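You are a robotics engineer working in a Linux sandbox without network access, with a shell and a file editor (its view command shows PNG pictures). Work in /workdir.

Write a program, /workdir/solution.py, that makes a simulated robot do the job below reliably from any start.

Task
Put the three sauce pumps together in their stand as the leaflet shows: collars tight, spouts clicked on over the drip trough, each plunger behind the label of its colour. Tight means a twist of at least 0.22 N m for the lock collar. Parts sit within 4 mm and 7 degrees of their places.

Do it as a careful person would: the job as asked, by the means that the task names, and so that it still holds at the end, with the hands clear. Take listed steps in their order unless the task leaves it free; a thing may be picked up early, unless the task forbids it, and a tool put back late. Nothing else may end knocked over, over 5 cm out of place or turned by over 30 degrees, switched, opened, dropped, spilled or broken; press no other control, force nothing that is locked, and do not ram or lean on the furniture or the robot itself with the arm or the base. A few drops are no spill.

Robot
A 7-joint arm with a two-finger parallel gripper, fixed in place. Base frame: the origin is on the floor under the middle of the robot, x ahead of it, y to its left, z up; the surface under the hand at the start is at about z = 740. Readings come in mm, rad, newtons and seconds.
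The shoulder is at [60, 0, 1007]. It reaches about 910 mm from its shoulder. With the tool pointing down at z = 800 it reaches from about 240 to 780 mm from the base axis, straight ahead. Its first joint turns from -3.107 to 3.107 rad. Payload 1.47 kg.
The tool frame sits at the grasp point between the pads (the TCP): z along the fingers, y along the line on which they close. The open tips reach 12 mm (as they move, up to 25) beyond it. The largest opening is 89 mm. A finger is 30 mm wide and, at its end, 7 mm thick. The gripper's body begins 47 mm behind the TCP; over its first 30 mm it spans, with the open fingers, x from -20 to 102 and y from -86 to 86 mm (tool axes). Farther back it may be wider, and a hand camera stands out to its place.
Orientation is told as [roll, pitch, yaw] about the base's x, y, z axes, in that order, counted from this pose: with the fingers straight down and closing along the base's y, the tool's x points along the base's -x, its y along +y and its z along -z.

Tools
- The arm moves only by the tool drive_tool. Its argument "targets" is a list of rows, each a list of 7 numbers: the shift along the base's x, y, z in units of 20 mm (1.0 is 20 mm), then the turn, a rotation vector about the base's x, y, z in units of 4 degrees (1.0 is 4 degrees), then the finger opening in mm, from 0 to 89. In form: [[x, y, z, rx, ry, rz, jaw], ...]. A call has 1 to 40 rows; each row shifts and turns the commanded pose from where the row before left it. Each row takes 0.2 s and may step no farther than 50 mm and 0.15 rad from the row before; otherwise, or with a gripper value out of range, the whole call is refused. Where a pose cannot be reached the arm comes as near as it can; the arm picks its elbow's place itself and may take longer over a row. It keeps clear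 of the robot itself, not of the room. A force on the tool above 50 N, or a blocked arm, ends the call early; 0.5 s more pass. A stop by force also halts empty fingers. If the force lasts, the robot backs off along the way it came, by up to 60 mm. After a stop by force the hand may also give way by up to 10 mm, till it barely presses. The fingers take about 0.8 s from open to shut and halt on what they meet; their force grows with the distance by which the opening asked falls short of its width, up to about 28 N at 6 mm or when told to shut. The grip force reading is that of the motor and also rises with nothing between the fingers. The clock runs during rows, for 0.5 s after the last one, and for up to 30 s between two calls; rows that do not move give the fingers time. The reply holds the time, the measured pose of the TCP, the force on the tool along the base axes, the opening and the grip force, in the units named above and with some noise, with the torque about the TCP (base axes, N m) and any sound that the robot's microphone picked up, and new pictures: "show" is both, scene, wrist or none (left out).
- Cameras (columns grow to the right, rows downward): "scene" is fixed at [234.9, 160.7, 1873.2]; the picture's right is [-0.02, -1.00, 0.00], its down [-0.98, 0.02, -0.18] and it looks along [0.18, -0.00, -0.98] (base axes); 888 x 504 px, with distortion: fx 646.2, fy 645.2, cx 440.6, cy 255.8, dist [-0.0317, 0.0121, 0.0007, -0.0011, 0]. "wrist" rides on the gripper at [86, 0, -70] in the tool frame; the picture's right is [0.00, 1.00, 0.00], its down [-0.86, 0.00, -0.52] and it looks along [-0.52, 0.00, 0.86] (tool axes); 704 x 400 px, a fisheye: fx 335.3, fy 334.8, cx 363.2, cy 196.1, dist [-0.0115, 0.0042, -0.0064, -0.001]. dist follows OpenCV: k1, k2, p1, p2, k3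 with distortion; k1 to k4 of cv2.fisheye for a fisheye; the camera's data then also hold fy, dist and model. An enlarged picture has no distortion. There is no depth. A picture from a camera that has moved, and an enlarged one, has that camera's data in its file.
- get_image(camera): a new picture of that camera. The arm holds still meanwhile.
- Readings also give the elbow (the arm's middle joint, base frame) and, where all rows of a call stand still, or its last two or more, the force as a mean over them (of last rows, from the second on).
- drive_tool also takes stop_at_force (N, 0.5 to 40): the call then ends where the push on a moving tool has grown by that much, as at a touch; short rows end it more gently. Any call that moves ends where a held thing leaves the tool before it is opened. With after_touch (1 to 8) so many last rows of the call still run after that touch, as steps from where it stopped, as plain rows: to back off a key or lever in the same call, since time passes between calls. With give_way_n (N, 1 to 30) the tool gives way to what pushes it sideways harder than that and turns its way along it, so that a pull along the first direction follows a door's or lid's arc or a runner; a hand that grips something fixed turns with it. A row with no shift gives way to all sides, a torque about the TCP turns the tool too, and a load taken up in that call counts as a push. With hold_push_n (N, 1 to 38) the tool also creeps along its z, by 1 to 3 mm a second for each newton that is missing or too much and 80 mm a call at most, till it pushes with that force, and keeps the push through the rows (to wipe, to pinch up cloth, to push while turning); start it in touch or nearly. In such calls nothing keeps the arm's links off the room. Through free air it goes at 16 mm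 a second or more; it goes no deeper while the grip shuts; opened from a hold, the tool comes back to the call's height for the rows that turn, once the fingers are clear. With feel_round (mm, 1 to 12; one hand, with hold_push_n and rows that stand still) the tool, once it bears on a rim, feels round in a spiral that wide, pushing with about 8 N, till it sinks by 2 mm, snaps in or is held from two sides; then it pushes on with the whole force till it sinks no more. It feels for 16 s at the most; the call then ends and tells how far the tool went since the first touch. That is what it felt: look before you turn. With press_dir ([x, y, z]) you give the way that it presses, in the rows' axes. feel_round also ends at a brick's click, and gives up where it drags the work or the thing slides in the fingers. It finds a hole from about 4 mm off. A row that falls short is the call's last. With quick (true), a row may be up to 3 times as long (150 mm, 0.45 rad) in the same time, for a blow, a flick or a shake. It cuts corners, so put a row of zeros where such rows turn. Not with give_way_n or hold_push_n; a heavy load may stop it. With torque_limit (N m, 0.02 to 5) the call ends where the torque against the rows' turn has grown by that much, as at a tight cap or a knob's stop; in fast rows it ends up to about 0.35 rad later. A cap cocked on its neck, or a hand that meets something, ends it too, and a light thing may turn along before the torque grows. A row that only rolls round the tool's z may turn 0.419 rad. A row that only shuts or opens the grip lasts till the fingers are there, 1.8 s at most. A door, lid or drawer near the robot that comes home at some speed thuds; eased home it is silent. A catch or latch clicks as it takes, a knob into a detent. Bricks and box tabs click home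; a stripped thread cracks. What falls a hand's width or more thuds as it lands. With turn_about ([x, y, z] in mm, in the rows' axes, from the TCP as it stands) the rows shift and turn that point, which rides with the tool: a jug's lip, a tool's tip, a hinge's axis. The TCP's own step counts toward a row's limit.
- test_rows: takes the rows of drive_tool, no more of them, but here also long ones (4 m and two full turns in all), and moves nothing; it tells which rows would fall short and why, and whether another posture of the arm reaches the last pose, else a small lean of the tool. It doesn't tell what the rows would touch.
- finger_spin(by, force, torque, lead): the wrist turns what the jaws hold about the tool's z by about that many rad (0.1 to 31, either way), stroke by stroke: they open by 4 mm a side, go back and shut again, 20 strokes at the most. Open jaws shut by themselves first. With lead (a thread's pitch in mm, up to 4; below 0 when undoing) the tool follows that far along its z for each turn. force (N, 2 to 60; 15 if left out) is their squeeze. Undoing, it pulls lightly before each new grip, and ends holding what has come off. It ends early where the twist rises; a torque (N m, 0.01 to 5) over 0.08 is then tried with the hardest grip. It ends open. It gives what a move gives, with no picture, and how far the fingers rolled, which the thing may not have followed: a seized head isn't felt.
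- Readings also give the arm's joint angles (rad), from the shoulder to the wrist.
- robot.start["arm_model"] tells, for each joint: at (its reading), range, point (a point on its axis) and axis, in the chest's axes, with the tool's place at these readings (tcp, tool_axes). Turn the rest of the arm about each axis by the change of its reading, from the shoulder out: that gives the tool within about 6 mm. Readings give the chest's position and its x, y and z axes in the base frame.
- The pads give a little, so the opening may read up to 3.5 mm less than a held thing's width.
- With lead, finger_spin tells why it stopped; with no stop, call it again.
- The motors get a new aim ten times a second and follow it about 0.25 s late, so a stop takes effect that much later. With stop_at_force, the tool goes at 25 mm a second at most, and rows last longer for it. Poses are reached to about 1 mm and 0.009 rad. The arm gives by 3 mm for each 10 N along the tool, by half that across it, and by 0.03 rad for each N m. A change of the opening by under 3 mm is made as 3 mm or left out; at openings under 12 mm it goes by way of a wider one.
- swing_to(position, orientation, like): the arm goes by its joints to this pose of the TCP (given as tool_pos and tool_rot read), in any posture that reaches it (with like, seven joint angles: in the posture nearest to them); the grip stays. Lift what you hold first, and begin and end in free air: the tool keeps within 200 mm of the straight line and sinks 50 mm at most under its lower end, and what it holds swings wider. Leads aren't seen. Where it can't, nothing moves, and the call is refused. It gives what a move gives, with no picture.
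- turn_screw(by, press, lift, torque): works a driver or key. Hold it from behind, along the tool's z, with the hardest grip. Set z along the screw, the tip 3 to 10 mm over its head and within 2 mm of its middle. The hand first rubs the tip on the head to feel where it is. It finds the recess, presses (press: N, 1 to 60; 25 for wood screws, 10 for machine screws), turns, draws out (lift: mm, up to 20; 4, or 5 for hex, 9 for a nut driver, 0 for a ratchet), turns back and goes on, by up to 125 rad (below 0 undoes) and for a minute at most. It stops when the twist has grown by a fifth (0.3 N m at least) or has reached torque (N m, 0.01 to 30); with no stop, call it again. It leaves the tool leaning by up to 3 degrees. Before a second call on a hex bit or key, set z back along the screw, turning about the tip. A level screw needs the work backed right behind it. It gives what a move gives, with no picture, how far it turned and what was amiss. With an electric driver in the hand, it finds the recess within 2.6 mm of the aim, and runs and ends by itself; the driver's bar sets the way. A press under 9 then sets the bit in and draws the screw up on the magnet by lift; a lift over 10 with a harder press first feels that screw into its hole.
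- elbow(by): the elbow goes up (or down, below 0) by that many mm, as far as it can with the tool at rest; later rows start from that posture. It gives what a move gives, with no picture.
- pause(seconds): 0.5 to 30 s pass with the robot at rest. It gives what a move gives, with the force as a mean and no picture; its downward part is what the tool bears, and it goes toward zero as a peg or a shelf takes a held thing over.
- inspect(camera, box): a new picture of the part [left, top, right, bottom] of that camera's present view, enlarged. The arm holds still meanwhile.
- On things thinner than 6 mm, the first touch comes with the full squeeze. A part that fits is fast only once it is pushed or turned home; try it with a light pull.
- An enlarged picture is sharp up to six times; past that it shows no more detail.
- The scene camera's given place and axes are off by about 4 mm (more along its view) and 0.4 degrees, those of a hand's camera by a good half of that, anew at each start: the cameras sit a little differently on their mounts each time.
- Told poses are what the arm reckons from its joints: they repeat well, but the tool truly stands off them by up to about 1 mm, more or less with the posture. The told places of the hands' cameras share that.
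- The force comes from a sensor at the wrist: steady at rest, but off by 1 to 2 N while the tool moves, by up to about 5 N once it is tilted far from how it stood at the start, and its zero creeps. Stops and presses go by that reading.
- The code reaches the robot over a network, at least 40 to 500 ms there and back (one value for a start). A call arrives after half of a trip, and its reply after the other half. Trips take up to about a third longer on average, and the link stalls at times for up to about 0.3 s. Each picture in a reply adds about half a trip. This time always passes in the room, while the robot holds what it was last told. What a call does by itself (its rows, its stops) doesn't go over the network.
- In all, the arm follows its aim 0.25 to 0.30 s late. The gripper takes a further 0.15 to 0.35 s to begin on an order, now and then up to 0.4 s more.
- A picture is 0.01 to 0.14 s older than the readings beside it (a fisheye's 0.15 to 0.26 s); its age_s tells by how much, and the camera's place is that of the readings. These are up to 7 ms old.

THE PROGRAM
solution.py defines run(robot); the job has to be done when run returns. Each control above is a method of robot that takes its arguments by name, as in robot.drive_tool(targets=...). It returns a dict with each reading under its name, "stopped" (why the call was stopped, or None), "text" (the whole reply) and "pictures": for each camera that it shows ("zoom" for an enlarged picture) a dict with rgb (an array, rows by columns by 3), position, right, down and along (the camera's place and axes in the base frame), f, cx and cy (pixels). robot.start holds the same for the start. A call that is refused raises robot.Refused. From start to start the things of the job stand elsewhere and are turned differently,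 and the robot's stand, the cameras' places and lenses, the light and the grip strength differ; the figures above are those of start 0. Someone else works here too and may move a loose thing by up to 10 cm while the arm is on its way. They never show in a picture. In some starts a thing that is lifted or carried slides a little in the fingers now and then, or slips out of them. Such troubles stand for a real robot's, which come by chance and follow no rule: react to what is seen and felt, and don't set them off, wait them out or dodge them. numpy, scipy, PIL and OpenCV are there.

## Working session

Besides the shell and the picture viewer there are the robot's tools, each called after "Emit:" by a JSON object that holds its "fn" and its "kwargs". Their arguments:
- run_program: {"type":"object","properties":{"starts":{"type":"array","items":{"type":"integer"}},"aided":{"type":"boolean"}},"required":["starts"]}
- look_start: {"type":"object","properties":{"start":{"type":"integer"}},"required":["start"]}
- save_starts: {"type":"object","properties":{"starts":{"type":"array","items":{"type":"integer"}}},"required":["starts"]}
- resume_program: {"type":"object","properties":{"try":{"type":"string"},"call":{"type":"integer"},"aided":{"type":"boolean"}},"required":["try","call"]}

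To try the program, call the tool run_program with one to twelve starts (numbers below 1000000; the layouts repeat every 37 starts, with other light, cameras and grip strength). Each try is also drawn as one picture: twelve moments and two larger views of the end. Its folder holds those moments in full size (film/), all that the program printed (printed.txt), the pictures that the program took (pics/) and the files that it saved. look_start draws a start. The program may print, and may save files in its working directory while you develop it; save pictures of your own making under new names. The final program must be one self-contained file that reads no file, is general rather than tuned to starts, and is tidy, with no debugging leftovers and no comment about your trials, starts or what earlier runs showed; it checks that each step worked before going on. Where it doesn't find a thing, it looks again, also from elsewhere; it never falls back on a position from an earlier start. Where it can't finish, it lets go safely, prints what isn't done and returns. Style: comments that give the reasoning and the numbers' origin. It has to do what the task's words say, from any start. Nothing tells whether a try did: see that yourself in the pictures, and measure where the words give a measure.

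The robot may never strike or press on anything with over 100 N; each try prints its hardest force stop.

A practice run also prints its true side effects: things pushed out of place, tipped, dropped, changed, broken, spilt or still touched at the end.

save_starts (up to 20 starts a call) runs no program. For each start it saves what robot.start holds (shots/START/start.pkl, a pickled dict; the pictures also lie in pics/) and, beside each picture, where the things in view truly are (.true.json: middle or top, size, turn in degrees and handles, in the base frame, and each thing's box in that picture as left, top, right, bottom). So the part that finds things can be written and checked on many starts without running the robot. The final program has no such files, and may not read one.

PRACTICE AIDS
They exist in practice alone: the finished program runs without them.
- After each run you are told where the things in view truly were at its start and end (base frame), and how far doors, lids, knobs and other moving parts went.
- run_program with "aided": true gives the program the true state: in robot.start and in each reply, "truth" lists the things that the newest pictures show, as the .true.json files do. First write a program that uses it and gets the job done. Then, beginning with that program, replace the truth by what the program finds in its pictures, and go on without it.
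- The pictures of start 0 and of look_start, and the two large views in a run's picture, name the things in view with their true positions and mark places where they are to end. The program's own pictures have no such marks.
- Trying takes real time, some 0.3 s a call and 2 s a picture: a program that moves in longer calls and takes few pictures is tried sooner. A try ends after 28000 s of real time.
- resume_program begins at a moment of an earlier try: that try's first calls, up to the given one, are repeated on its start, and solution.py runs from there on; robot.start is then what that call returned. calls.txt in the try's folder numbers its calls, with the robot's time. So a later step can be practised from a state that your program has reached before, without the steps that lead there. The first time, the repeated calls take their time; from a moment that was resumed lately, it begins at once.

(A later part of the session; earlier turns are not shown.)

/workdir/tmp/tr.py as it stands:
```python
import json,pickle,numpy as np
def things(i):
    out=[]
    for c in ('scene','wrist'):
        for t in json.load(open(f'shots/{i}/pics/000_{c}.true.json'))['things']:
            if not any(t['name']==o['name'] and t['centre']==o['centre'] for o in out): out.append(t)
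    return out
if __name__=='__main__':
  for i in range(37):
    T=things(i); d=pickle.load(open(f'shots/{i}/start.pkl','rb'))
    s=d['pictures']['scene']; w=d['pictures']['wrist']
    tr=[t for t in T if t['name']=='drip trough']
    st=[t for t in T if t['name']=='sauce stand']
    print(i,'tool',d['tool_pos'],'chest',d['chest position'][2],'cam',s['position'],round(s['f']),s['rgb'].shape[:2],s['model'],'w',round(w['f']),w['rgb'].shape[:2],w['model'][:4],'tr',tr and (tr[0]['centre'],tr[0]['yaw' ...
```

```bash
cd /workdir; (timeout 500 python3 tmp/d2.py 014_start90 018_start169 2>&1 | tail -8); grep -c DBG solution.py
```

```text
014_start90 47s 4 [('barrel', 0)] {} ['jar [-0.  6. -0.] 0'] [('mat', [140, 612]), ('leaf', [566, 597]), ('bask', [947, 125])] [1.18, 1.09, 0.66, 1.13, 1.15, 1.08, 0.86, 1.01, 0.98, 0.8, 1.0, 0.76]
018_start169 62s 6 [] {} [] [('mat', [111, 643]), ('leaf', [529, 629]), ('bask', [909, 160])] [1.17, 1.07, 0.61, 1.09, 1.18, 0.99, 0.73, 1.03, 0.99, 0.88, 0.99, 0.77]
84
```

Emit:
{"fn": "run_program", "kwargs": {"starts": [176,177,178,180,181,183,184,186,188,196,201,204]}}

```text
start 176: the program ran to its end; ended at 1194 s after 580 calls; force stops 0; side effects: none; picture: runs/019_start176/film.png
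truly, at the start (base frame, mm): sauce stand middle [435.0, 418.0, 759.0], turned -51.0 degrees; sauce jar middle [199.0, 727.0, 803.0], turned -45.0 degrees; sauce jar middle [262.0, 665.0, 803.0], turned -45.0 degrees; sauce jar middle [324.0, 602.0, 803.0], turned -45.0 degrees; pump lid middle [155.0, 559.0, 761.0], turned -45.0 degrees; pump lid middle [93.0, 621.0, 761.0], turned -45.0 degrees; pump barrel middle [661.0, 332.0, 812.0], turned -45.0 degrees; red plunger middle [623.0, 294.0, 794.0], turned -45.0 degrees; pump barrel middle [774.0, 255.0, 812.0], turned 8.0 degrees; yellow plunger middle [667.0, 250.0, 794.0], turned -45.0 degrees; pump lid middle [218.0, 496.0, 761.0], turned -45.0 degrees; pump barrel middle [826.0, 323.0, 804.0], turned -141.0 degrees; brown plunger middle [711.0, 206.0, 794.0], turned -45.0 degrees; drip trough middle [716.0, 105.0, 758.0], turned 45.0 degrees; lock collar middle [495.0, 166.0, 756.0], turned -45.0 degrees; pump spout middle [560.0, 231.0, 776.0], turned -45.0 degrees
truly, at the end (base frame, mm): sauce stand middle [435.0, 418.0, 759.0], turned -51.0 degrees; sauce jar middle [406.0, 511.0, 803.0], turned -52.0 degrees; sauce jar middle [462.0, 440.0, 803.0], turned -50.0 degrees; sauce jar middle [519.0, 370.0, 803.0], turned -51.0 degrees; pump lid middle [519.0, 369.0, 864.0], turned -51.0 degrees; pump lid middle [406.0, 511.0, 864.0], turned -52.0 degrees; pump barrel middle [420.0, 523.0, 830.0], turned 9.0 degrees; red plunger middle [420.0, 523.0, 891.0], turned 39.0 degrees; pump barrel middle [476.0, 452.0, 830.0], turned 34.0 degrees; yellow plunger middle [476.0, 452.0, 891.0], turned -20.0 degrees; pump lid middle [462.0, 441.0, 864.0], turned -50.0 degrees; pump barrel middle [533.0, 381.0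, 830.0], turned -147.0 degrees; brown plunger middle [533.0, 381.0, 891.0], turned -16.0 degrees; drip trough middle [370.0, 365.0, 758.0], turned 129.0 degrees; lock collar middle [421.0, 522.0, 878.0], turned -1.0 degrees; pump spout middle [404.0, 393.0, 895.0], turned -50.0 degrees
Trying again: the drip trough is not as it was seen before.
Trying again: the barrel is not where it was.
Trying again: the barrel is not as it was seen before.
The three pumps are put together.

start 177: the program ran to its end; ended at 1206 s after 519 calls; force stops 0; side effects: none; picture: runs/019_start177/film.png
truly, at the start (base frame, mm): sauce stand middle [391.0, 441.0, 759.0], turned -47.0 degrees; sauce jar middle [145.0, 787.0, 803.0], turned 145.0 degrees; sauce jar middle [226.0, 700.0, 803.0], turned -45.0 degrees; sauce jar middle [289.0, 638.0, 803.0], turned -45.0 degrees; pump lid middle [120.0, 594.0, 761.0], turned -45.0 degrees; pump lid middle [58.0, 656.0, 761.0], turned -45.0 degrees; pump barrel middle [782.0, 286.0, 804.0], turned -134.0 degrees; red plunger middle [588.0, 329.0, 794.0], turned -45.0 degrees; pump barrel middle [670.0, 323.0, 812.0], turned -45.0 degrees; yellow plunger middle [631.0, 285.0, 794.0], turned -45.0 degrees; pump lid middle [182.0, 532.0, 761.0], turned -45.0 degrees; pump barrel middle [627.0, 398.0, 812.0], turned 9.0 degrees; brown plunger middle [675.0, 241.0, 794.0], turned -45.0 degrees; drip trough middle [680.0, 140.0, 758.0], turned 45.0 degrees; lock collar middle [460.0, 201.0, 756.0], turned -45.0 degrees; pump spout middle [525.0, 266.0, 776.0], turned -45.0 degrees
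truly, at the end (base frame, mm): sauce stand middle [391.0, 441.0, 759.0], turned -47.0 degrees; sauce jar middle [356.0, 533.0, 803.0], turned 133.0 degrees; sauce jar middle [417.0, 466.0, 803.0], turned -47.0 degrees; sauce jar middle [479.0, 400.0, 803.0], turned -46.0 degrees; pump lid middle [418.0, 467.0, 864.0], turned -46.0 degrees; pump lid middle [356.0, 534.0, 864.0], turned -47.0 degrees; pump barrel middle [491.0, 413.0, 830.0], turned -135.0 degrees; red plunger middle [370.0, 546.0, 891.0], turned -18.0 degrees; pump barrel middle [370.0, 546.0, 830.0], turned -17.0 degrees; yellow plunger middle [431.0, 480.0, 891.0], turned -16.0 degrees; pump lid middle [479.0, 400.0, 864.0], turned -46.0 degrees; pump barrel middle [431.0, 479.0, 830.0], turned 38.0 degrees; brown plunger middle [492.0, 413.0, 891.0], turned -31.0 degrees; drip trough middle [329.0, 385.0, 758.0], turned 133.0 degrees; lock collar middle [370.0, 546.0, 878.0], turned 3.0 degrees; pump spout middle [364.0, 415.0, 895.0], turned -46.0 degrees
The three pumps are put together.

start 178: the program ran to its end; ended at 1105 s after 520 calls; force stops 0; side effects: none; picture: runs/019_start178/film.png
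truly, at the start (base frame, mm): sauce stand middle [273.0, 409.0, 759.0], turned -43.0 degrees; sauce jar middle [58.0, 727.0, 803.0], turned -45.0 degrees; sauce jar middle [129.0, 688.0, 803.0], turned -43.0 degrees; sauce jar middle [183.0, 602.0, 803.0], turned -45.0 degrees; pump lid middle [-5.0, 535.0, 761.0], turned 125.0 degrees; pump lid middle [-48.0, 621.0, 761.0], turned -45.0 degrees; pump barrel middle [647.0, 87.0, 804.0], turned 85.0 degrees; red plunger middle [482.0, 293.0, 794.0], turned -45.0 degrees; pump barrel middle [723.0, 212.0, 804.0], turned 77.0 degrees; yellow plunger middle [525.0, 250.0, 794.0], turned -45.0 degrees; pump lid middle [77.0, 496.0, 761.0], turned -45.0 degrees; pump barrel middle [649.0, 270.0, 804.0], turned 3.0 degrees; brown plunger middle [569.0, 206.0, 794.0], turned -45.0 degrees; drip trough middle [574.0, 105.0, 758.0], turned 45.0 degrees; lock collar middle [354.0, 165.0, 756.0], turned -45.0 degrees; pump spout middle [419.0, 231.0, 776.0], turned -45.0 degrees
truly, at the end (base frame, mm): sauce stand middle [273.0, 409.0, 759.0], turned -43.0 degrees; sauce jar middle [232.0, 497.0, 803.0], turned -42.0 degrees; sauce jar middle [297.0, 434.0, 803.0], turned -43.0 degrees; sauce jar middle [362.0, 372.0, 803.0], turned -43.0 degrees; pump lid middle [233.0, 496.0, 864.0], turned -42.0 degrees; pump lid middle [362.0, 373.0, 864.0], turned -43.0 degrees; pump barrel middle [309.0, 447.0, 830.0], turned 132.0 degrees; red plunger middle [245.0, 510.0, 891.0], turned 4.0 degrees; pump barrel middle [375.0, 386.0, 830.0], turned 109.0 degrees; yellow plunger middle [310.0, 447.0, 891.0], turned -13.0 degrees; pump lid middle [297.0, 434.0, 864.0], turned -43.0 degrees; brown plunger middle [375.0, 386.0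, 891.0], turned -11.0 degrees; drip trough middle [215.0, 348.0, 758.0], turned 136.0 degrees; lock collar middle [374.0, 386.0, 878.0], turned -83.0 degrees; pump spout middle [311.0, 318.0, 895.0], turned -43.0 degrees; lock collar middle [310.0, 447.0, 878.0], turned 7.0 degrees
Trying again: the drip trough is not as it was seen before.
The three pumps are put together.

start 180: the program ran to its end; ended at 1421 s after 582 calls; force stops 0; side effects: none; picture: runs/019_start180/film.png
truly, at the start (base frame, mm): sauce stand middle [332.0, 424.0, 759.0], turned -43.0 degrees; sauce jar middle [113.0, 815.0, 803.0], turned 151.0 degrees; sauce jar middle [161.0, 718.0, 803.0], turned -40.0 degrees; sauce jar middle [222.0, 669.0, 803.0], turned 139.0 degrees; pump lid middle [64.0, 603.0, 761.0], turned -40.0 degrees; pump lid middle [-4.0, 660.0, 761.0], turned -40.0 degrees; pump barrel middle [555.0, 367.0, 812.0], turned -45.0 degrees; red plunger middle [517.0, 329.0, 794.0], turned -45.0 degrees; pump barrel middle [599.0, 323.0, 812.0], turned -45.0 degrees; yellow plunger middle [561.0, 285.0, 794.0], turned -45.0 degrees; pump lid middle [131.0, 546.0, 761.0], turned -40.0 degrees; pump barrel middle [689.0, 329.0, 804.0], turned -54.0 degrees; brown plunger middle [605.0, 241.0, 794.0], turned -45.0 degrees; drip trough middle [609.0, 140.0, 758.0], turned 45.0 degrees; lock collar middle [389.0, 201.0, 756.0], turned -45.0 degrees; pump spout middle [454.0, 266.0, 776.0], turned -45.0 degrees
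truly, at the end (base frame, mm): sauce stand middle [332.0, 424.0, 759.0], turned -43.0 degrees; sauce jar middle [290.0, 512.0, 803.0], turned 138.0 degrees; sauce jar middle [422.0, 389.0, 803.0], turned -42.0 degrees; sauce jar middle [357.0, 450.0, 803.0], turned 138.0 degrees; pump lid middle [421.0, 389.0, 864.0], turned -42.0 degrees; pump lid middle [357.0, 449.0, 864.0], turned -42.0 degrees; pump barrel middle [368.0, 463.0, 830.0], turned -5.0 degrees; red plunger middle [302.0, 525.0, 891.0], turned -12.0 degrees; yellow plunger middle [369.0, 464.0, 891.0], turned -13.0 degrees; pump lid middle [290.0, 512.0, 864.0], turned -42.0 degrees; pump barrel middle [433.0, 403.0, 830.0], turned -33.0 degrees; brown plunger middle [433.0, 404.0, 891.0], turned -28.0 degrees; drip trough middle [275.0, 364.0, 758.0], turned 137.0 degrees; lock collar middle [433.0, 402.0, 878.0], turned -39.0 degrees; pump spout middle [371.0, 334.0, 895.0], turned -42.0 degrees; lock collar middle [302.0, 525.0, 878.0], turned 7.0 degrees
Trying again: the jar cannot be put there as it is held.
Trying again: the jar is not as it was seen before.
Trying again: the jar cannot be put there as it is held.
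Trying again: the lid slipped out of the fingers.
The three pumps are put together.

start 181: the program ran to its end; ended at 1341 s after 550 calls; force stops 0; side effects: none; picture: runs/019_start181/film.png
truly, at the start (base frame, mm): sauce stand middle [369.0, 389.0, 759.0], turned -44.0 degrees; sauce jar middle [155.0, 737.0, 803.0], turned -43.0 degrees; sauce jar middle [202.0, 668.0, 803.0], turned -39.0 degrees; sauce jar middle [270.0, 612.0, 803.0], turned -39.0 degrees; pump lid middle [107.0, 551.0, 761.0], turned -39.0 degrees; pump lid middle [9.0, 615.0, 761.0], turned 132.0 degrees; pump barrel middle [590.0, 332.0, 812.0], turned -45.0 degrees; red plunger middle [552.0, 294.0, 794.0], turned -45.0 degrees; pump barrel middle [745.0, 273.0, 804.0], turned -86.0 degrees; yellow plunger middle [596.0, 250.0, 794.0], turned -45.0 degrees; pump lid middle [175.0, 496.0, 761.0], turned -39.0 degrees; pump barrel middle [678.0, 244.0, 812.0], turned -45.0 degrees; brown plunger middle [653.0, 192.0, 761.0], turned 108.0 degrees; drip trough middle [645.0, 105.0, 758.0], turned 45.0 degrees; lock collar middle [424.0, 166.0, 756.0], turned -45.0 degrees; pump spout middle [489.0, 231.0, 776.0], turned -45.0 degrees
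truly, at the end (base frame, mm): sauce stand middle [369.0, 389.0, 759.0], turned -44.0 degrees; sauce jar middle [330.0, 478.0, 803.0], turned -45.0 degrees; sauce jar middle [394.0, 415.0, 803.0], turned -45.0 degrees; sauce jar middle [457.0, 353.0, 803.0], turned -44.0 degrees; pump lid middle [393.0, 416.0, 864.0], turned -45.0 degrees; pump lid middle [330.0, 478.0, 864.0], turned -45.0 degrees; pump barrel middle [343.0, 491.0, 830.0], turned -16.0 degrees; red plunger middle [342.0, 492.0, 891.0], turned -14.0 degrees; pump barrel middle [469.0, 366.0, 830.0], turned -64.0 degrees; yellow plunger middle [406.0, 428.0, 891.0], turned -30.0 degrees; pump lid middle [457.0, 352.0, 864.0], turned -43.0 degrees; brown plunger middle [469.0, 366.0, 891.0], turned 167.0 degrees; drip trough middle [310.0, 329.0, 758.0], turned 136.0 degrees; lock collar middle [469.0, 366.0, 878.0], turned -39.0 degrees; pump spout middle [406.0, 298.0, 895.0], turned -43.0 degrees; lock collar middle [343.0, 491.0, 878.0], turned 6.0 degrees
Trying again: the plunger is not as it was seen before.
The three pumps are put together.

start 183: the program ran to its end; ended at 1239 s after 522 calls; force stops 0; side effects: none; picture: runs/019_start183/film.png
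truly, at the start (base frame, mm): sauce stand middle [441.0, 32.0, 759.0], turned -98.0 degrees; sauce jar middle [505.0, 423.0, 803.0], turned -90.0 degrees; sauce jar middle [505.0, 335.0, 803.0], turned -90.0 degrees; sauce jar middle [523.0, 247.0, 803.0], turned 87.0 degrees; pump lid middle [355.0, 335.0, 761.0], turned -90.0 degrees; pump lid middle [355.0, 423.0, 761.0], turned -90.0 degrees; pump barrel middle [626.0, -375.0, 804.0], turned -77.0 degrees; red plunger middle [498.0, -183.0, 794.0], turned -90.0 degrees; pump barrel middle [552.0, -245.0, 812.0], turned -90.0 degrees; yellow plunger middle [498.0, -245.0, 794.0], turned -90.0 degrees; pump lid middle [355.0, 247.0, 761.0], turned -90.0 degrees; pump barrel middle [516.0, -440.0, 804.0], turned -69.0 degrees; brown plunger middle [498.0, -307.0, 794.0], turned -90.0 degrees; drip trough middle [430.0, -382.0, 758.0], turned 0.0 degrees; lock collar middle [317.0, -183.0, 756.0], turned -90.0 degrees; pump spout middle [409.0, -183.0, 776.0], turned -90.0 degrees
truly, at the end (base frame, mm): sauce stand middle [441.0, 32.0, 759.0], turned -98.0 degrees; sauce jar middle [491.0, 116.0, 803.0], turned -98.0 degrees; sauce jar middle [477.0, 26.0, 803.0], turned -98.0 degrees; sauce jar middle [465.0, -63.0, 803.0], turned 81.0 degrees; pump lid middle [464.0, -64.0, 864.0], turned -99.0 degrees; pump lid middle [477.0, 26.0, 864.0], turned -98.0 degrees; pump barrel middle [482.0, -66.0, 830.0], turned -70.0 degrees; red plunger middle [510.0, 114.0, 891.0], turned -64.0 degrees; pump barrel middle [495.0, 23.0, 830.0], turned -55.0 degrees; yellow plunger middle [495.0, 23.0, 891.0], turned -55.0 degrees; pump lid middle [491.0, 116.0, 864.0], turned -98.0 degrees; pump barrel middle [509.0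, 114.0, 830.0], turned -16.0 degrees; brown plunger middle [483.0, -67.0, 891.0], turned -67.0 degrees; drip trough middle [359.0, 45.0, 758.0], turned 82.0 degrees; lock collar middle [482.0, -66.0, 878.0], turned -79.0 degrees; pump spout middle [391.0, -52.0, 895.0], turned -99.0 degrees
The three pumps are put together.

start 184: the program ran to its end; ended at 1030 s after 503 calls; force stops 0; side effects: none; picture: runs/019_start184/film.png
truly, at the start (base frame, mm): sauce stand middle [365.0, 344.0, 759.0], turned -47.0 degrees; sauce jar middle [128.0, 656.0, 803.0], turned -45.0 degrees; sauce jar middle [191.0, 594.0, 803.0], turned -45.0 degrees; sauce jar middle [284.0, 549.0, 803.0], turned 121.0 degrees; pump lid middle [85.0, 488.0, 761.0], turned -45.0 degrees; pump lid middle [22.0, 550.0, 761.0], turned -45.0 degrees; pump barrel middle [730.0, 171.0, 804.0], turned -52.0 degrees; red plunger middle [552.0, 223.0, 794.0], turned -45.0 degrees; pump barrel middle [634.0, 217.0, 812.0], turned -45.0 degrees; yellow plunger middle [596.0, 179.0, 794.0], turned -45.0 degrees; pump lid middle [147.0, 426.0, 761.0], turned -45.0 degrees; pump barrel middle [721.0, 29.0, 804.0], turned 42.0 degrees; brown plunger middle [640.0, 135.0, 794.0], turned -45.0 degrees; drip trough middle [645.0, 34.0, 758.0], turned 45.0 degrees; lock collar middle [424.0, 95.0, 756.0], turned -45.0 degrees; pump spout middle [489.0, 160.0, 776.0], turned -45.0 degrees
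truly, at the end (base frame, mm): sauce stand middle [365.0, 344.0, 759.0], turned -47.0 degrees; sauce jar middle [330.0, 435.0, 803.0], turned -46.0 degrees; sauce jar middle [455.0, 303.0, 803.0], turned -47.0 degrees; sauce jar middle [393.0, 368.0, 803.0], turned 134.0 degrees; pump lid middle [393.0, 367.0, 864.0], turned -46.0 degrees; pump lid middle [329.0, 435.0, 864.0], turned -45.0 degrees; pump barrel middle [468.0, 316.0, 830.0], turned -25.0 degrees; red plunger middle [342.0, 447.0, 891.0], turned -1.0 degrees; pump barrel middle [406.0, 379.0, 830.0], turned -14.0 degrees; yellow plunger middle [407.0, 380.0, 891.0], turned -13.0 degrees; pump lid middle [455.0, 303.0, 864.0], turned -46.0 degrees; pump barrel middle [342.0, 447.0, 830.0], turned 104.0 degrees; brown plunger middle [468.0, 316.0, 891.0], turned -16.0 degrees; drip trough middle [303.0, 287.0, 758.0], turned 134.0 degrees; lock collar middle [468.0, 316.0, 878.0], turned -27.0 degrees; pump spout middle [401.0, 252.0, 895.0], turned -47.0 degrees
The three pumps are put together.

start 186: the program ran to its end; ended at 1112 s after 531 calls; force stops 0; side effects: none; picture: runs/019_start186/film.png
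truly, at the start (base frame, mm): sauce stand middle [369.0, 343.0, 759.0], turned -46.0 degrees; sauce jar middle [186.0, 703.0, 802.0], turned 123.0 degrees; sauce jar middle [190.0, 582.0, 803.0], turned -43.0 degrees; sauce jar middle [268.0, 556.0, 803.0], turned 133.0 degrees; pump lid middle [88.0, 472.0, 761.0], turned -43.0 degrees; pump lid middle [-6.0, 517.0, 761.0], turned 161.0 degrees; pump barrel middle [720.0, 216.0, 804.0], turned 93.0 degrees; red plunger middle [552.0, 223.0, 794.0], turned -45.0 degrees; pump barrel middle [718.0, 17.0, 804.0], turned -22.0 degrees; yellow plunger middle [611.0, 189.0, 794.0], turned -58.0 degrees; pump lid middle [152.0, 412.0, 761.0], turned -43.0 degrees; pump barrel middle [767.0, 175.0, 804.0], turned -75.0 degrees; brown plunger middle [640.0, 135.0, 794.0], turned -45.0 degrees; drip trough middle [645.0, 34.0, 758.0], turned 45.0 degrees; lock collar middle [424.0, 95.0, 756.0], turned -45.0 degrees; pump spout middle [489.0, 160.0, 776.0], turned -45.0 degrees
truly, at the end (base frame, mm): sauce stand middle [369.0, 343.0, 759.0], turned -46.0 degrees; sauce jar middle [333.0, 433.0, 803.0], turned 135.0 degrees; sauce jar middle [395.0, 368.0, 803.0], turned -45.0 degrees; sauce jar middle [458.0, 304.0, 803.0], turned 135.0 degrees; pump lid middle [396.0, 368.0, 864.0], turned -45.0 degrees; pump lid middle [333.0, 434.0, 864.0], turned -45.0 degrees; pump barrel middle [472.0, 317.0, 830.0], turned 123.0 degrees; red plunger middle [346.0, 447.0, 891.0], turned -15.0 degrees; pump barrel middle [345.0, 447.0, 830.0], turned 41.0 degrees; yellow plunger middle [409.0, 382.0, 891.0], turned -26.0 degrees; pump lid middle [459.0, 304.0, 864.0], turned -45.0 degrees; pump barrel middle [409.0, 381.0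, 830.0], turned -44.0 degrees; brown plunger middle [472.0, 317.0, 891.0], turned -27.0 degrees; drip trough middle [309.0, 284.0, 758.0], turned -46.0 degrees; lock collar middle [472.0, 317.0, 878.0], turned -22.0 degrees; pump spout middle [344.0, 315.0, 895.0], turned -45.0 degrees
The three pumps are put together.

start 188: the program ran to its end; ended at 1779 s after 722 calls; force stops 0; side effects: none; picture: runs/019_start188/film.png
truly, at the start (base frame, mm): sauce stand middle [337.0, 366.0, 759.0], turned -44.0 degrees; sauce jar middle [109.0, 705.0, 803.0], turned -47.0 degrees; sauce jar middle [170.0, 641.0, 803.0], turned -47.0 degrees; sauce jar middle [230.0, 577.0, 803.0], turned -47.0 degrees; pump lid middle [61.0, 538.0, 761.0], turned -47.0 degrees; pump lid middle [0.0, 602.0, 761.0], turned -47.0 degrees; pump barrel middle [583.0, 290.0, 812.0], turned -118.0 degrees; red plunger middle [430.0, 240.0, 752.0], turned 134.0 degrees; pump barrel middle [734.0, 233.0, 804.0], turned -130.0 degrees; yellow plunger middle [561.0, 214.0, 794.0], turned -45.0 degrees; pump lid middle [113.0, 427.0, 761.0], turned 144.0 degrees; pump barrel middle [643.0, 209.0, 812.0], turned -45.0 degrees; brown plunger middle [605.0, 171.0, 794.0], turned -45.0 degrees; drip trough middle [610.0, 69.0, 758.0], turned 45.0 degrees; lock collar middle [389.0, 130.0, 756.0], turned -45.0 degrees; pump spout middle [454.0, 195.0, 776.0], turned -45.0 degrees
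truly, at the end (base frame, mm): sauce stand middle [337.0, 366.0, 759.0], turned -44.0 degrees; sauce jar middle [298.0, 454.0, 803.0], turned -43.0 degrees; sauce jar middle [363.0, 392.0, 803.0], turned -43.0 degrees; sauce jar middle [427.0, 328.0, 803.0], turned -44.0 degrees; pump lid middle [427.0, 327.0, 864.0], turned -44.0 degrees; pump lid middle [363.0, 391.0, 864.0], turned -43.0 degrees; pump barrel middle [376.0, 404.0, 830.0], turned -102.0 degrees; red plunger middle [309.0, 467.0, 891.0], turned -126.0 degrees; pump barrel middle [440.0, 339.0, 830.0], turned -110.0 degrees; yellow plunger middle [376.0, 404.0, 891.0], turned -26.0 degrees; pump lid middle [297.0, 454.0, 864.0], turned -43.0 degrees; brown plunger middle [439.0, 339.0, 891.0], turned 101.0 degrees; drip trough middle [278.0, 306.0, 758.0], turned 136.0 degrees; lock collar middle [439.0, 340.0, 878.0], turned -23.0 degrees; pump spout middle [247.0, 399.0, 895.0], turned -43.0 degrees; lock collar middle [376.0, 404.0, 878.0], turned -9.0 degrees
Trying again: the drip trough is not as it was seen before.
Trying again: the fingers did not close on the spout.
Trying again: a move ended early (stopped in row 5: the force on the tool changed by as much as was asked; the commanded pose now lies on the row's line, as far along as the tool got).
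Trying again: the brown plunger slipped out of the fingers.
Trying again: the brown plunger slipped out of the fingers.
Trying again: there is no way to take hold of the brown plunger.
Trying again: the brown plunger slipped out of the fingers.
The three pumps are put together.

start 196: the program ran to its end; ended at 2545 s after 873 calls; force stops 0; side effects: none; picture: runs/019_start196/film.png
truly, at the start (base frame, mm): sauce stand middle [300.0, 389.0, 759.0], turned -39.0 degrees; sauce jar middle [105.0, 802.0, 802.0], turned 160.0 degrees; sauce jar middle [120.0, 665.0, 803.0], turned -45.0 degrees; sauce jar middle [182.0, 602.0, 803.0], turned -45.0 degrees; pump lid middle [14.0, 559.0, 761.0], turned -45.0 degrees; pump lid middle [-48.0, 621.0, 761.0], turned -45.0 degrees; pump barrel middle [520.0, 332.0, 812.0], turned -45.0 degrees; red plunger middle [481.0, 294.0, 794.0], turned -45.0 degrees; pump barrel middle [563.0, 288.0, 812.0], turned -45.0 degrees; yellow plunger middle [525.0, 250.0, 794.0], turned -45.0 degrees; pump lid middle [76.0, 450.0, 761.0], turned 130.0 degrees; pump barrel middle [704.0, 257.0, 804.0], turned -33.0 degrees; brown plunger middle [559.0, 192.0, 760.0], turned 100.0 degrees; drip trough middle [574.0, 105.0, 758.0], turned 45.0 degrees; lock collar middle [353.0, 166.0, 756.0], turned -45.0 degrees; pump spout middle [419.0, 231.0, 776.0], turned -45.0 degrees
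truly, at the end (base frame, mm): sauce stand middle [300.0, 389.0, 759.0], turned -39.0 degrees; sauce jar middle [252.0, 472.0, 803.0], turned -38.0 degrees; sauce jar middle [322.0, 417.0, 803.0], turned -38.0 degrees; pump lid middle [393.0, 359.0, 864.0], turned -39.0 degrees; pump lid middle [322.0, 416.0, 864.0], turned -38.0 degrees; red plunger middle [263.0, 485.0, 891.0], turned -6.0 degrees; pump barrel middle [263.0, 485.0, 830.0], turned -8.0 degrees; yellow plunger middle [334.0, 430.0, 891.0], turned -23.0 degrees; pump lid middle [252.0, 471.0, 864.0], turned -38.0 degrees; drip trough middle [247.0, 324.0, 758.0], turned 142.0 degrees; lock collar middle [263.0, 486.0, 878.0], turned 12.0 degrees; jar board middle [67.0, 612.0, 744.0], turned -45.0 degrees; green tea towel middle [-143.0, 842.0, 762.0], its own corners [[-144.0, 957.0, 741.0], [-98.0, 859.0, 741.0], [-23.0, 804.0, 764.0], [-289.0, 773.0, 741.0]], 27% lying open
Trying again: the jar is not as it was seen before.
Trying again: the brown plunger does not go home.
Trying again: the brown plunger is not as it was seen before.
Trying again: the plunger is not as it was seen before.
Trying again: the fingers did not close on the plunger.
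Trying again: there is no way to take hold of the brown plunger.
Trying again: there is no way to take hold of the brown plunger.
Trying again: the fingers did not close on the plunger.
Stopping, as time is up. Not done: plunger (2 of 3 in place).

start 201: the program ran to its end; ended at 1242 s after 596 calls; force stops 0; side effects: none; picture: runs/019_start201/film.png
truly, at the start (base frame, mm): sauce stand middle [370.0, 395.0, 759.0], turned -41.0 degrees; sauce jar middle [206.0, 801.0, 800.0], turned -37.0 degrees; sauce jar middle [191.0, 665.0, 803.0], turned -45.0 degrees; sauce jar middle [266.0, 603.0, 803.0], turned -27.0 degrees; pump lid middle [85.0, 559.0, 761.0], turned -45.0 degrees; pump lid middle [22.0, 621.0, 761.0], turned -45.0 degrees; pump barrel middle [590.0, 332.0, 812.0], turned -45.0 degrees; red plunger middle [552.0, 294.0, 794.0], turned -45.0 degrees; pump barrel middle [781.0, 255.0, 804.0], turned 165.0 degrees; yellow plunger middle [596.0, 250.0, 794.0], turned -45.0 degrees; pump lid middle [147.0, 496.0, 761.0], turned -45.0 degrees; pump barrel middle [777.0, 331.0, 754.0], turned -41.0 degrees; brown plunger middle [640.0, 206.0, 794.0], turned -45.0 degrees; drip trough middle [645.0, 105.0, 758.0], turned 45.0 degrees; lock collar middle [424.0, 166.0, 756.0], turned -45.0 degrees; pump spout middle [489.0, 231.0, 776.0], turned -45.0 degrees
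truly, at the end (base frame, mm): sauce stand middle [370.0, 395.0, 759.0], turned -41.0 degrees; sauce jar middle [326.0, 481.0, 803.0], turned -41.0 degrees; sauce jar middle [394.0, 423.0, 803.0], turned -40.0 degrees; sauce jar middle [461.0, 364.0, 803.0], turned -41.0 degrees; pump lid middle [394.0, 423.0, 864.0], turned -40.0 degrees; pump lid middle [325.0, 480.0, 864.0], turned -40.0 degrees; pump barrel middle [337.0, 494.0, 830.0], turned -9.0 degrees; red plunger middle [337.0, 495.0, 891.0], turned -10.0 degrees; pump barrel middle [405.0, 437.0, 830.0], turned -160.0 degrees; yellow plunger middle [405.0, 437.0, 891.0], turned -22.0 degrees; pump lid middle [460.0, 364.0, 864.0], turned -41.0 degrees; pump barrel middle [472.0, 377.0, 830.0], turned -57.0 degrees; brown plunger middle [473.0, 377.0, 891.0], turned -10.0 degrees; drip trough middle [315.0, 332.0, 758.0], turned 139.0 degrees; lock collar middle [405.0, 437.0, 878.0], turned -36.0 degrees; pump spout middle [277.0, 424.0, 895.0], turned -40.0 degrees
Trying again: the spout slipped out of the fingers.
The three pumps are put together.

start 204: the program ran to its end; ended at 1289 s after 583 calls; force stops 0; side effects: none; picture: runs/019_start204/film.png
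truly, at the start (base frame, mm): sauce stand middle [341.0, 356.0, 759.0], turned -46.0 degrees; sauce jar middle [96.0, 693.0, 803.0], turned 130.0 degrees; sauce jar middle [152.0, 613.0, 803.0], turned -44.0 degrees; sauce jar middle [215.0, 552.0, 803.0], turned -44.0 degrees; pump lid middle [47.0, 506.0, 761.0], turned -44.0 degrees; pump lid middle [-16.0, 567.0, 761.0], turned -44.0 degrees; pump barrel middle [677.0, 310.0, 754.0], turned -30.0 degrees; red plunger middle [517.0, 258.0, 794.0], turned -45.0 degrees; pump barrel middle [599.0, 253.0, 812.0], turned -45.0 degrees; yellow plunger middle [561.0, 214.0, 794.0], turned -45.0 degrees; pump lid middle [111.0, 444.0, 761.0], turned -44.0 degrees; pump barrel middle [803.0, 307.0, 754.0], turned -46.0 degrees; brown plunger middle [605.0, 171.0, 794.0], turned -45.0 degrees; drip trough middle [610.0, 69.0, 758.0], turned 45.0 degrees; lock collar middle [389.0, 130.0, 756.0], turned -45.0 degrees; pump spout middle [454.0, 195.0, 776.0], turned -45.0 degrees
truly, at the end (base frame, mm): sauce stand middle [341.0, 356.0, 759.0], turned -46.0 degrees; sauce jar middle [304.0, 445.0, 803.0], turned 134.0 degrees; sauce jar middle [367.0, 380.0, 803.0], turned -46.0 degrees; sauce jar middle [429.0, 315.0, 803.0], turned -46.0 degrees; pump lid middle [366.0, 379.0, 864.0], turned -46.0 degrees; pump lid middle [303.0, 445.0, 864.0], turned -46.0 degrees; pump barrel middle [441.0, 328.0, 830.0], turned 179.0 degrees; red plunger middle [316.0, 458.0, 891.0], turned -18.0 degrees; pump barrel middle [316.0, 457.0, 830.0], turned -16.0 degrees; yellow plunger middle [379.0, 392.0, 891.0], turned -17.0 degrees; pump lid middle [429.0, 315.0, 864.0], turned -46.0 degrees; pump barrel middle [379.0,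 392.0, 830.0], turned -79.0 degrees; brown plunger middle [441.0, 328.0, 891.0], turned -14.0 degrees; drip trough middle [280.0, 298.0, 758.0], turned 134.0 degrees; lock collar middle [441.0, 328.0, 878.0], turned -25.0 degrees; pump spout middle [376.0, 263.0, 895.0], turned -45.0 degrees
Trying again: the barrel slipped out of the fingers.
The three pumps are put together.
```

```bash
cd /workdir; cp solution.py dev/solution_019.py; mkdir -p dev/src_019; cp src/*.py dev/src_019/; cat tmp/l.py; grep -n "plunger\|TROUBLE\|STUCK" runs/019_start196/log.txt | cut -c1-230 | sed -n 1,120p
```

```text
"""l.py run t0 t1 : compact log;  l.py run p N [name]: truth at look N"""
import sys,pickle,re
run=sys.argv[1]
if sys.argv[2]=='p':
    L=pickle.load(open(f'/workdir/runs/{run}/looks.pkl','rb'))
    for n in sys.argv[3].split(','):
        for t in L[int(n)-1]['truth'] or []:
            if len(sys.argv)<5 or sys.argv[4] in t['name']: print(n,{k:v for k,v in t.items() if k not in('box','size','handles')})
else:
    t0,t1=float(sys.argv[2]),float(sys.argv[3]); skip=sys.argv[4] if len(sys.argv)>4 else None
    for l in open(f'/workdir/runs/{run}/log.txt'):
        m=re.match(r'\[(\d+) ',l)
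        if m and t0<=float(m.group(1))<=t1:
            if 'the force on the tool changed by as much' in l: l=l.split('stopped in')[0]+' touch' if '  arm' in l else l.split('(stopped')[0]
            if skip and re.search(skip,l): continue
            print(re.sub(r'(\d)\.\d(?=[,\]])',r'\1',l.rstrip().replace(', ',','))[:150])
18:[38 p7] found yellow plunger [526.9, 250.9, 794.8] 0.3 1.24
19:[38 p7] found red plunger [482.9, 295.0, 794.3] 0.28 1.2
29:[38 p7] lead plunger [560.6, 191.4, 759.9] 6.33
30:[84 p10] found brown plunger [560.1, 193.5, 760.0] 81.82 0.92
46:[166 p19] TROUBLE the jar is not as it was seen before
201:[1061 p82] plan red plunger [483.5, 294.7, 794.8] final [264.6, 487.7, 847.0] 0.0 cost 0.98 w 34 48.0 lean 0 0 twist -6 0
202:[1066 p83] refined red plunger 1.31 [484.0, 294.6, 794.5] [0.5, -0.1, -0.2] 0.39
203:[1071 p84] refined red plunger 1.3 [483.8, 294.6, 794.7] [-0.2, -0.0, 0.1] 0.22
205:[1089 p85] load red plunger 1.29 1.29 [-0.6, 0.9, 1.4] [0.5, 0.4, 0.0]
209:[1104 p86] sits? red plunger 1.32 [0.3, 0.2, -0.8] 0.18 0.29
210:[1104 p86] plan yellow plunger [527.7, 251.0, 794.9] final [335.4, 432.9, 847.0] 0.0 cost 0.98 w 34 48.0 lean 0 0 twist 3 -5
211:[1109 p87] refined yellow plunger 1.32 [527.8, 250.8, 795.0] [0.1, -0.2, 0.1] 0.4
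212:[1114 p88] refined yellow plunger 1.31 [527.9, 251.0, 795.1] [0.1, 0.2, 0.1] 0.26
214:[1132 p89] load yellow plunger 1.21 1.21 [-0.6, 0.6, 1.9] [0.7, 1.2, 0.0]
218:[1148 p90] sits? yellow plunger 1.31 [-0.3, 0.7, -0.7] 0.45 0.07
219:[1148 p90] plan brown plunger [560.1, 193.5, 760.0] final [405.7, 375.7, 847.0] 0.0 cost 10.35 w 34 48.0 lean 39 45 twist 129 36
220:[1156 p91] refined brown plunger 1.13 [560.2, 194.1, 762.2] [0.0, 0.7, 2.1] 81.78
221:[1163 p92] refined brown plunger 1.22 [560.8, 193.9, 761.3] [0.6, -0.2, -0.9] 81.94
223:[1184 p93] load brown plunger 1.28 1.28 [4.2, 1.4, 2.3] [-0.2, -0.3, 0.0]
229:[1198 p94] load brown plunger 1.31 1.31 [-0.0, -0.6, 0.1] [-0.3, 0.3, -0.2]
236:[1226 p95] load brown plunger 1.3 1.3 [1.8, 0.3, -1.7] [0.1, -1.3, 0.1]
243:[1254 p95] TROUBLE the brown plunger does not go home
244:[1258 p96] load brown plunger 1.3 1.3 [2.3, -0.4, -2.6] [0.2, -0.3, -0.0]
250:[1272 p97] load brown plunger 1.33 1.33 [0.1, 0.2, -0.5] [0.1, -0.2, 0.0]
257:[1308 p101] gone? brown plunger [571.4, 206.9, 795.6] 0.01
259:[1308 p101] sits? yellow plunger 0.0 [0.0, 0.0, 0.0] 0.0 0.0
260:[1308 p101] sits? red plunger 0.0 [0.0, 0.0, 0.0] 0.0 0.0
261:[1308 p101] sits? plunger 0.0 [0.0, 0.0, 0.0] 0.0 0.0
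262:[1308 p101] examined [571.4, 206.9, 795.6] missing ['plunger'] 143.32
265:[1340 p104] sits? yellow plunger 0.0 [0.0, 0.0, 0.0] 0.0 0.0
266:[1340 p104] sits? red plunger 0.0 [0.0, 0.0, 0.0] 0.0 0.0
267:[1340 p104] sits? plunger 0.0 [0.0, 0.0, 0.0] 0.0 0.0
268:[1340 p104] examined [507.1, 175.0, 770.9] missing ['plunger'] 164.42
271:[1368 p107] sits? yellow plunger 1.23 [-0.6, 0.4, -0.0] 0.07 -0.05
272:[1368 p107] sits? red plunger 1.23 [0.1, -0.6, -0.1] 0.67 -0.51
273:[1368 p107] sits? plunger 0.01 [-1.7, 2.5, 2.9] 2.49 -3.95
274:[1368 p107] examined [301.1, 391.3, 759.0] missing ['plunger'] 190.38
277:[1403 p110] sits? yellow plunger 0.0 [0.0, 0.0, 0.0] 0.0 0.0
278:[1403 p110] sits? red plunger 0.0 [0.0, 0.0, 0.0] 0.0 0.0
279:[1403 p110] sits? plunger 0.0 [0.0, 0.0, 0.0] 0.0 0.0
280:[1403 p110] examined [71.8, 611.8, 744.6] missing ['plunger'] 207.74
281:[1435 p115] lead plunger [68.3, 926.8, 752.0] 2.66
283:[1452 p116] sits? yellow plunger 0.0 [0.0, 0.0, 0.0] 0.0 0.0
284:[1452 p116] sits? red plunger 0.0 [0.0, 0.0, 0.0] 0.0 0.0
285:[1452 p116] sits? plunger 0.0 [0.0, 0.0, 0.0] 0.0 0.0
286:[1452 p116] examined [68.3, 926.8, 752.0] missing ['plunger'] 214.76
287:[1452 p116] lead plunger [74.7, 854.1, 786.2] 0.57
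289:[1457 p117] sits? yellow plunger 0.0 [0.0, 0.0, 0.0] 0.0 0.0
290:[1457 p117] sits? red plunger 0.0 [0.0, 0.0, 0.0] 0.0 0.0
291:[1457 p117] sits? plunger 0.0 [0.0, 0.0, 0.0] 0.0 0.0
292:[1457 p117] examined [74.7, 854.1, 786.2] missing ['plunger'] 217.04
293:[1457 p117] lead plunger [193.3, 474.5, 870.2] 0.16
295:[1473 p120] sits? yellow plunger 1.18 [-1.0, 1.0, -0.1] 0.37 0.65
296:[1473 p120] sits? red plunger 1.24 [-0.0, -0.1, -0.2] 0.35 0.07
297:[1473 p120] sits? plunger 0.04 [-1.8, 1.9, 0.5] 2.59 0.57
298:[1473 p120] examined [193.3, 474.5, 870.2] missing ['plunger'] 244.44
299:[1511 p124] lead plunger [81.1, 1013.6, 792.1] 3.24
301:[1527 p125] sits? yellow plunger 0.0 [0.0, 0.0, 0.0] 0.0 0.0
302:[1527 p125] sits? red plunger 0.0 [0.0, 0.0, 0.0] 0.0 0.0
303:[1527 p125] sits? plunger 0.0 [0.0, 0.0, 0.0] 0.0 0.0
304:[1527 p125] examined [81.1, 1013.6, 792.1] missing ['plunger'] 250.69
305:[1527 p125] found brown plunger [48.1, 880.9, 786.7] 6.08 0.65
307:[1546 p128] sits? yellow plunger 1.21 [0.3, 0.3, 0.2] 0.26 -0.72
308:[1546 p128] sits? red plunger 1.22 [1.8, -1.3, -1.1] 2.09 -0.9
310:[1546 p128] plan brown plunger [48.1, 880.9, 786.7] final [405.7, 375.7, 847.0] 0.0 cost 8.41 w 34 48.0 lean 51 45 twist -19 -41
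311:[1552 p129] refined brown plunger 0.19 [48.1, 880.9, 786.7] [0.0, 0.0, 0.0] 6.08
312:[1552 p129] TROUBLE the brown plunger is not as it was seen before
313:[1558 p130] gone? brown plunger [46.2, 884.9, 786.4] 0.69
315:[1558 p130] sits? yellow plunger 0.0 [0.0, 0.0, 0.0] 0.0 0.0
316:[1558 p130] sits? red plunger 0.0 [0.0, 0.0, 0.0] 0.0 0.0
317:[1558 p130] sits? plunger 0.0 [0.0, 0.0, 0.0] 0.0 0.0
318:[1558 p130] examined [48.1, 880.9, 786.7] missing ['plunger'] 255.48
321:[1580 p133] sits? yellow plunger 0.0 [0.0, 0.0, 0.0] 0.0 0.0
322:[1580 p133] sits? red plunger 0.0 [0.0, 0.0, 0.0] 0.0 0.0
323:[1580 p133] sits? plunger 0.0 [0.0, 0.0, 0.0] 0.0 0.0
324:[1580 p133] examined [507.1, 175.0, 770.9] missing ['plunger'] 273.55
325:[1580 p133] lead plunger [63.0, 990.1, 766.4] 3.19
327:[1604 p134] sits? yellow plunger 0.0 [0.0, 0.0, 0.0] 0.0 0.0
328:[1604 p134] sits? red plunger 0.0 [0.0, 0.0, 0.0] 0.0 0.0
329:[1604 p134] sits? plunger 0.0 [0.0, 0.0, 0.0] 0.0 0.0
330:[1604 p134] examined [63.0, 990.1, 766.4] missing ['plunger'] 275.98
333:[1617 p137] sits? yellow plunger 1.25 [-0.8, 0.6, -0.3] 0.19 -0.02
334:[1617 p137] sits? red plunger 1.23 [0.1, -0.4, -0.3] 0.43 -0.71
335:[1617 p137] sits? plunger 0.01 [-1.1, 2.5, 3.5] 2.29 1.6
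336:[1617 p137] examined [301.1, 391.3, 759.0] missing ['plunger'] 303.64
339:[1678 p145] sits? yellow plunger 0.0 [0.0, 0.0, 0.0] 0.0 0.0
340:[1678 p145] sits? red plunger 0.0 [0.0, 0.0, 0.0] 0.0 0.0
341:[1678 p145] sits? plunger 0.0 [0.0, 0.0, 0.0] 0.0 0.0
342:[1678 p145] examined [71.8, 611.8, 744.6] missing ['plunger'] 326.4
343:[1678 p145] lead plunger [522.7, 264.9, 761.6] 0.42
345:[1710 p148] sits? yellow plunger 0.0 [0.0, 0.0, 0.0] 0.0 0.0
346:[1710 p148] sits? red plunger 0.0 [0.0, 0.0, 0.0] 0.0 0.0
347:[1710 p148] sits? plunger 0.02 [-0.1, -0.4, -1.2] 1.65 1.72
348:[1710 p148] found plunger [413.6, 303.2, 906.4] 66.64 0.72
350:[1710 p148] plan plunger [413.6, 303.2, 906.4] REST [527.5, 250.7, 749.4] 0.0 cost 5.84 w 34 48.0 lean 54 15 twist -71 2
351:[1738 p149] refined plunger 0.0 [413.6, 303.2, 906.4] [0.0, 0.0, 0.0] 66.64
352:[1743 p150] refined plunger 0.0 [413.6, 303.2, 906.4] [0.0, 0.0, 0.0] 66.64
353:[1743 p150] TROUBLE the plunger is not as it was seen before
354:[1757 p153] gone? plunger [416.2, 301.7, 760.3] 0.69
356:[1757 p153] sits? yellow plunger 1.19 [0.3, 0.2, -0.0] 0.47 0.03
357:[1757 p153] sits? red plunger 1.14 [0.5, -0.4, -0.5] 0.78 0.38
358:[1757 p153] sits? plunger 0.01 [-1.0, -2.1, 0.1] 2.51 2.86
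359:[1757 p153] examined [413.6, 303.2, 906.4] missing ['plunger'] 382.92
362:[1801 p156] sits? yellow plunger 0.0 [0.0, 0.0, 0.0] 0.0 0.0
363:[1801 p156] sits? red plunger 0.0 [0.0, 0.0, 0.0] 0.0 0.0
364:[1801 p156] sits? plunger 0.0 [0.0, 0.0, 0.0] 0.0 0.0
365:[1801 p156] examined [507.1, 175.0, 770.9] missing ['plunger'] 398.05
368:[1822 p159] sits? yellow plunger 1.24 [-0.6, 0.1, -0.4] 0.37 0.21
369:[1822 p159] sits? red plunger 1.24 [-0.2, -0.6, -0.8] 0.69 -0.55
370:[1822 p159] sits? plunger 0.01 [-1.3, 2.3, 2.0] 2.68 -1.06
371:[1822 p159] examined [301.1, 391.3, 759.0] missing ['plunger'] 426.57
374:[1860 p162] sits? yellow plunger 0.0 [0.0, 0.0, 0.0] 0.0 0.0
375:[1860 p162] sits? red plunger 0.0 [0.0, 0.0, 0.0] 0.0 0.0
376:[1860 p162] sits? plunger 0.0 [0.0, 0.0, 0.0] 0.0 0.0
377:[1860 p162] found plunger [210.2, 513.2, 768.0] 71.51 0.79
379:[1860 p162] plan plunger [210.2, 513.2, 768.0] REST [57.1, 553.6, 755.4] 81.77 cost 2.0 w 13 27.0 lean 4 7 twist 65 0
380:[1885 p163] refined plunger 0.97 [211.8, 512.7, 761.3] [1.6, -0.5, -6.7] 81.87
381:[1891 p164] refined plunger 0.67 [211.4, 513.0, 761.1] [-0.4, 0.3, -0.2] 81.93
383:[1906 p164] TROUBLE the fingers did not close on the plunger
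384:[1918 p167] gone? plunger [217.3, 512.3, 761.5] 0.99
```

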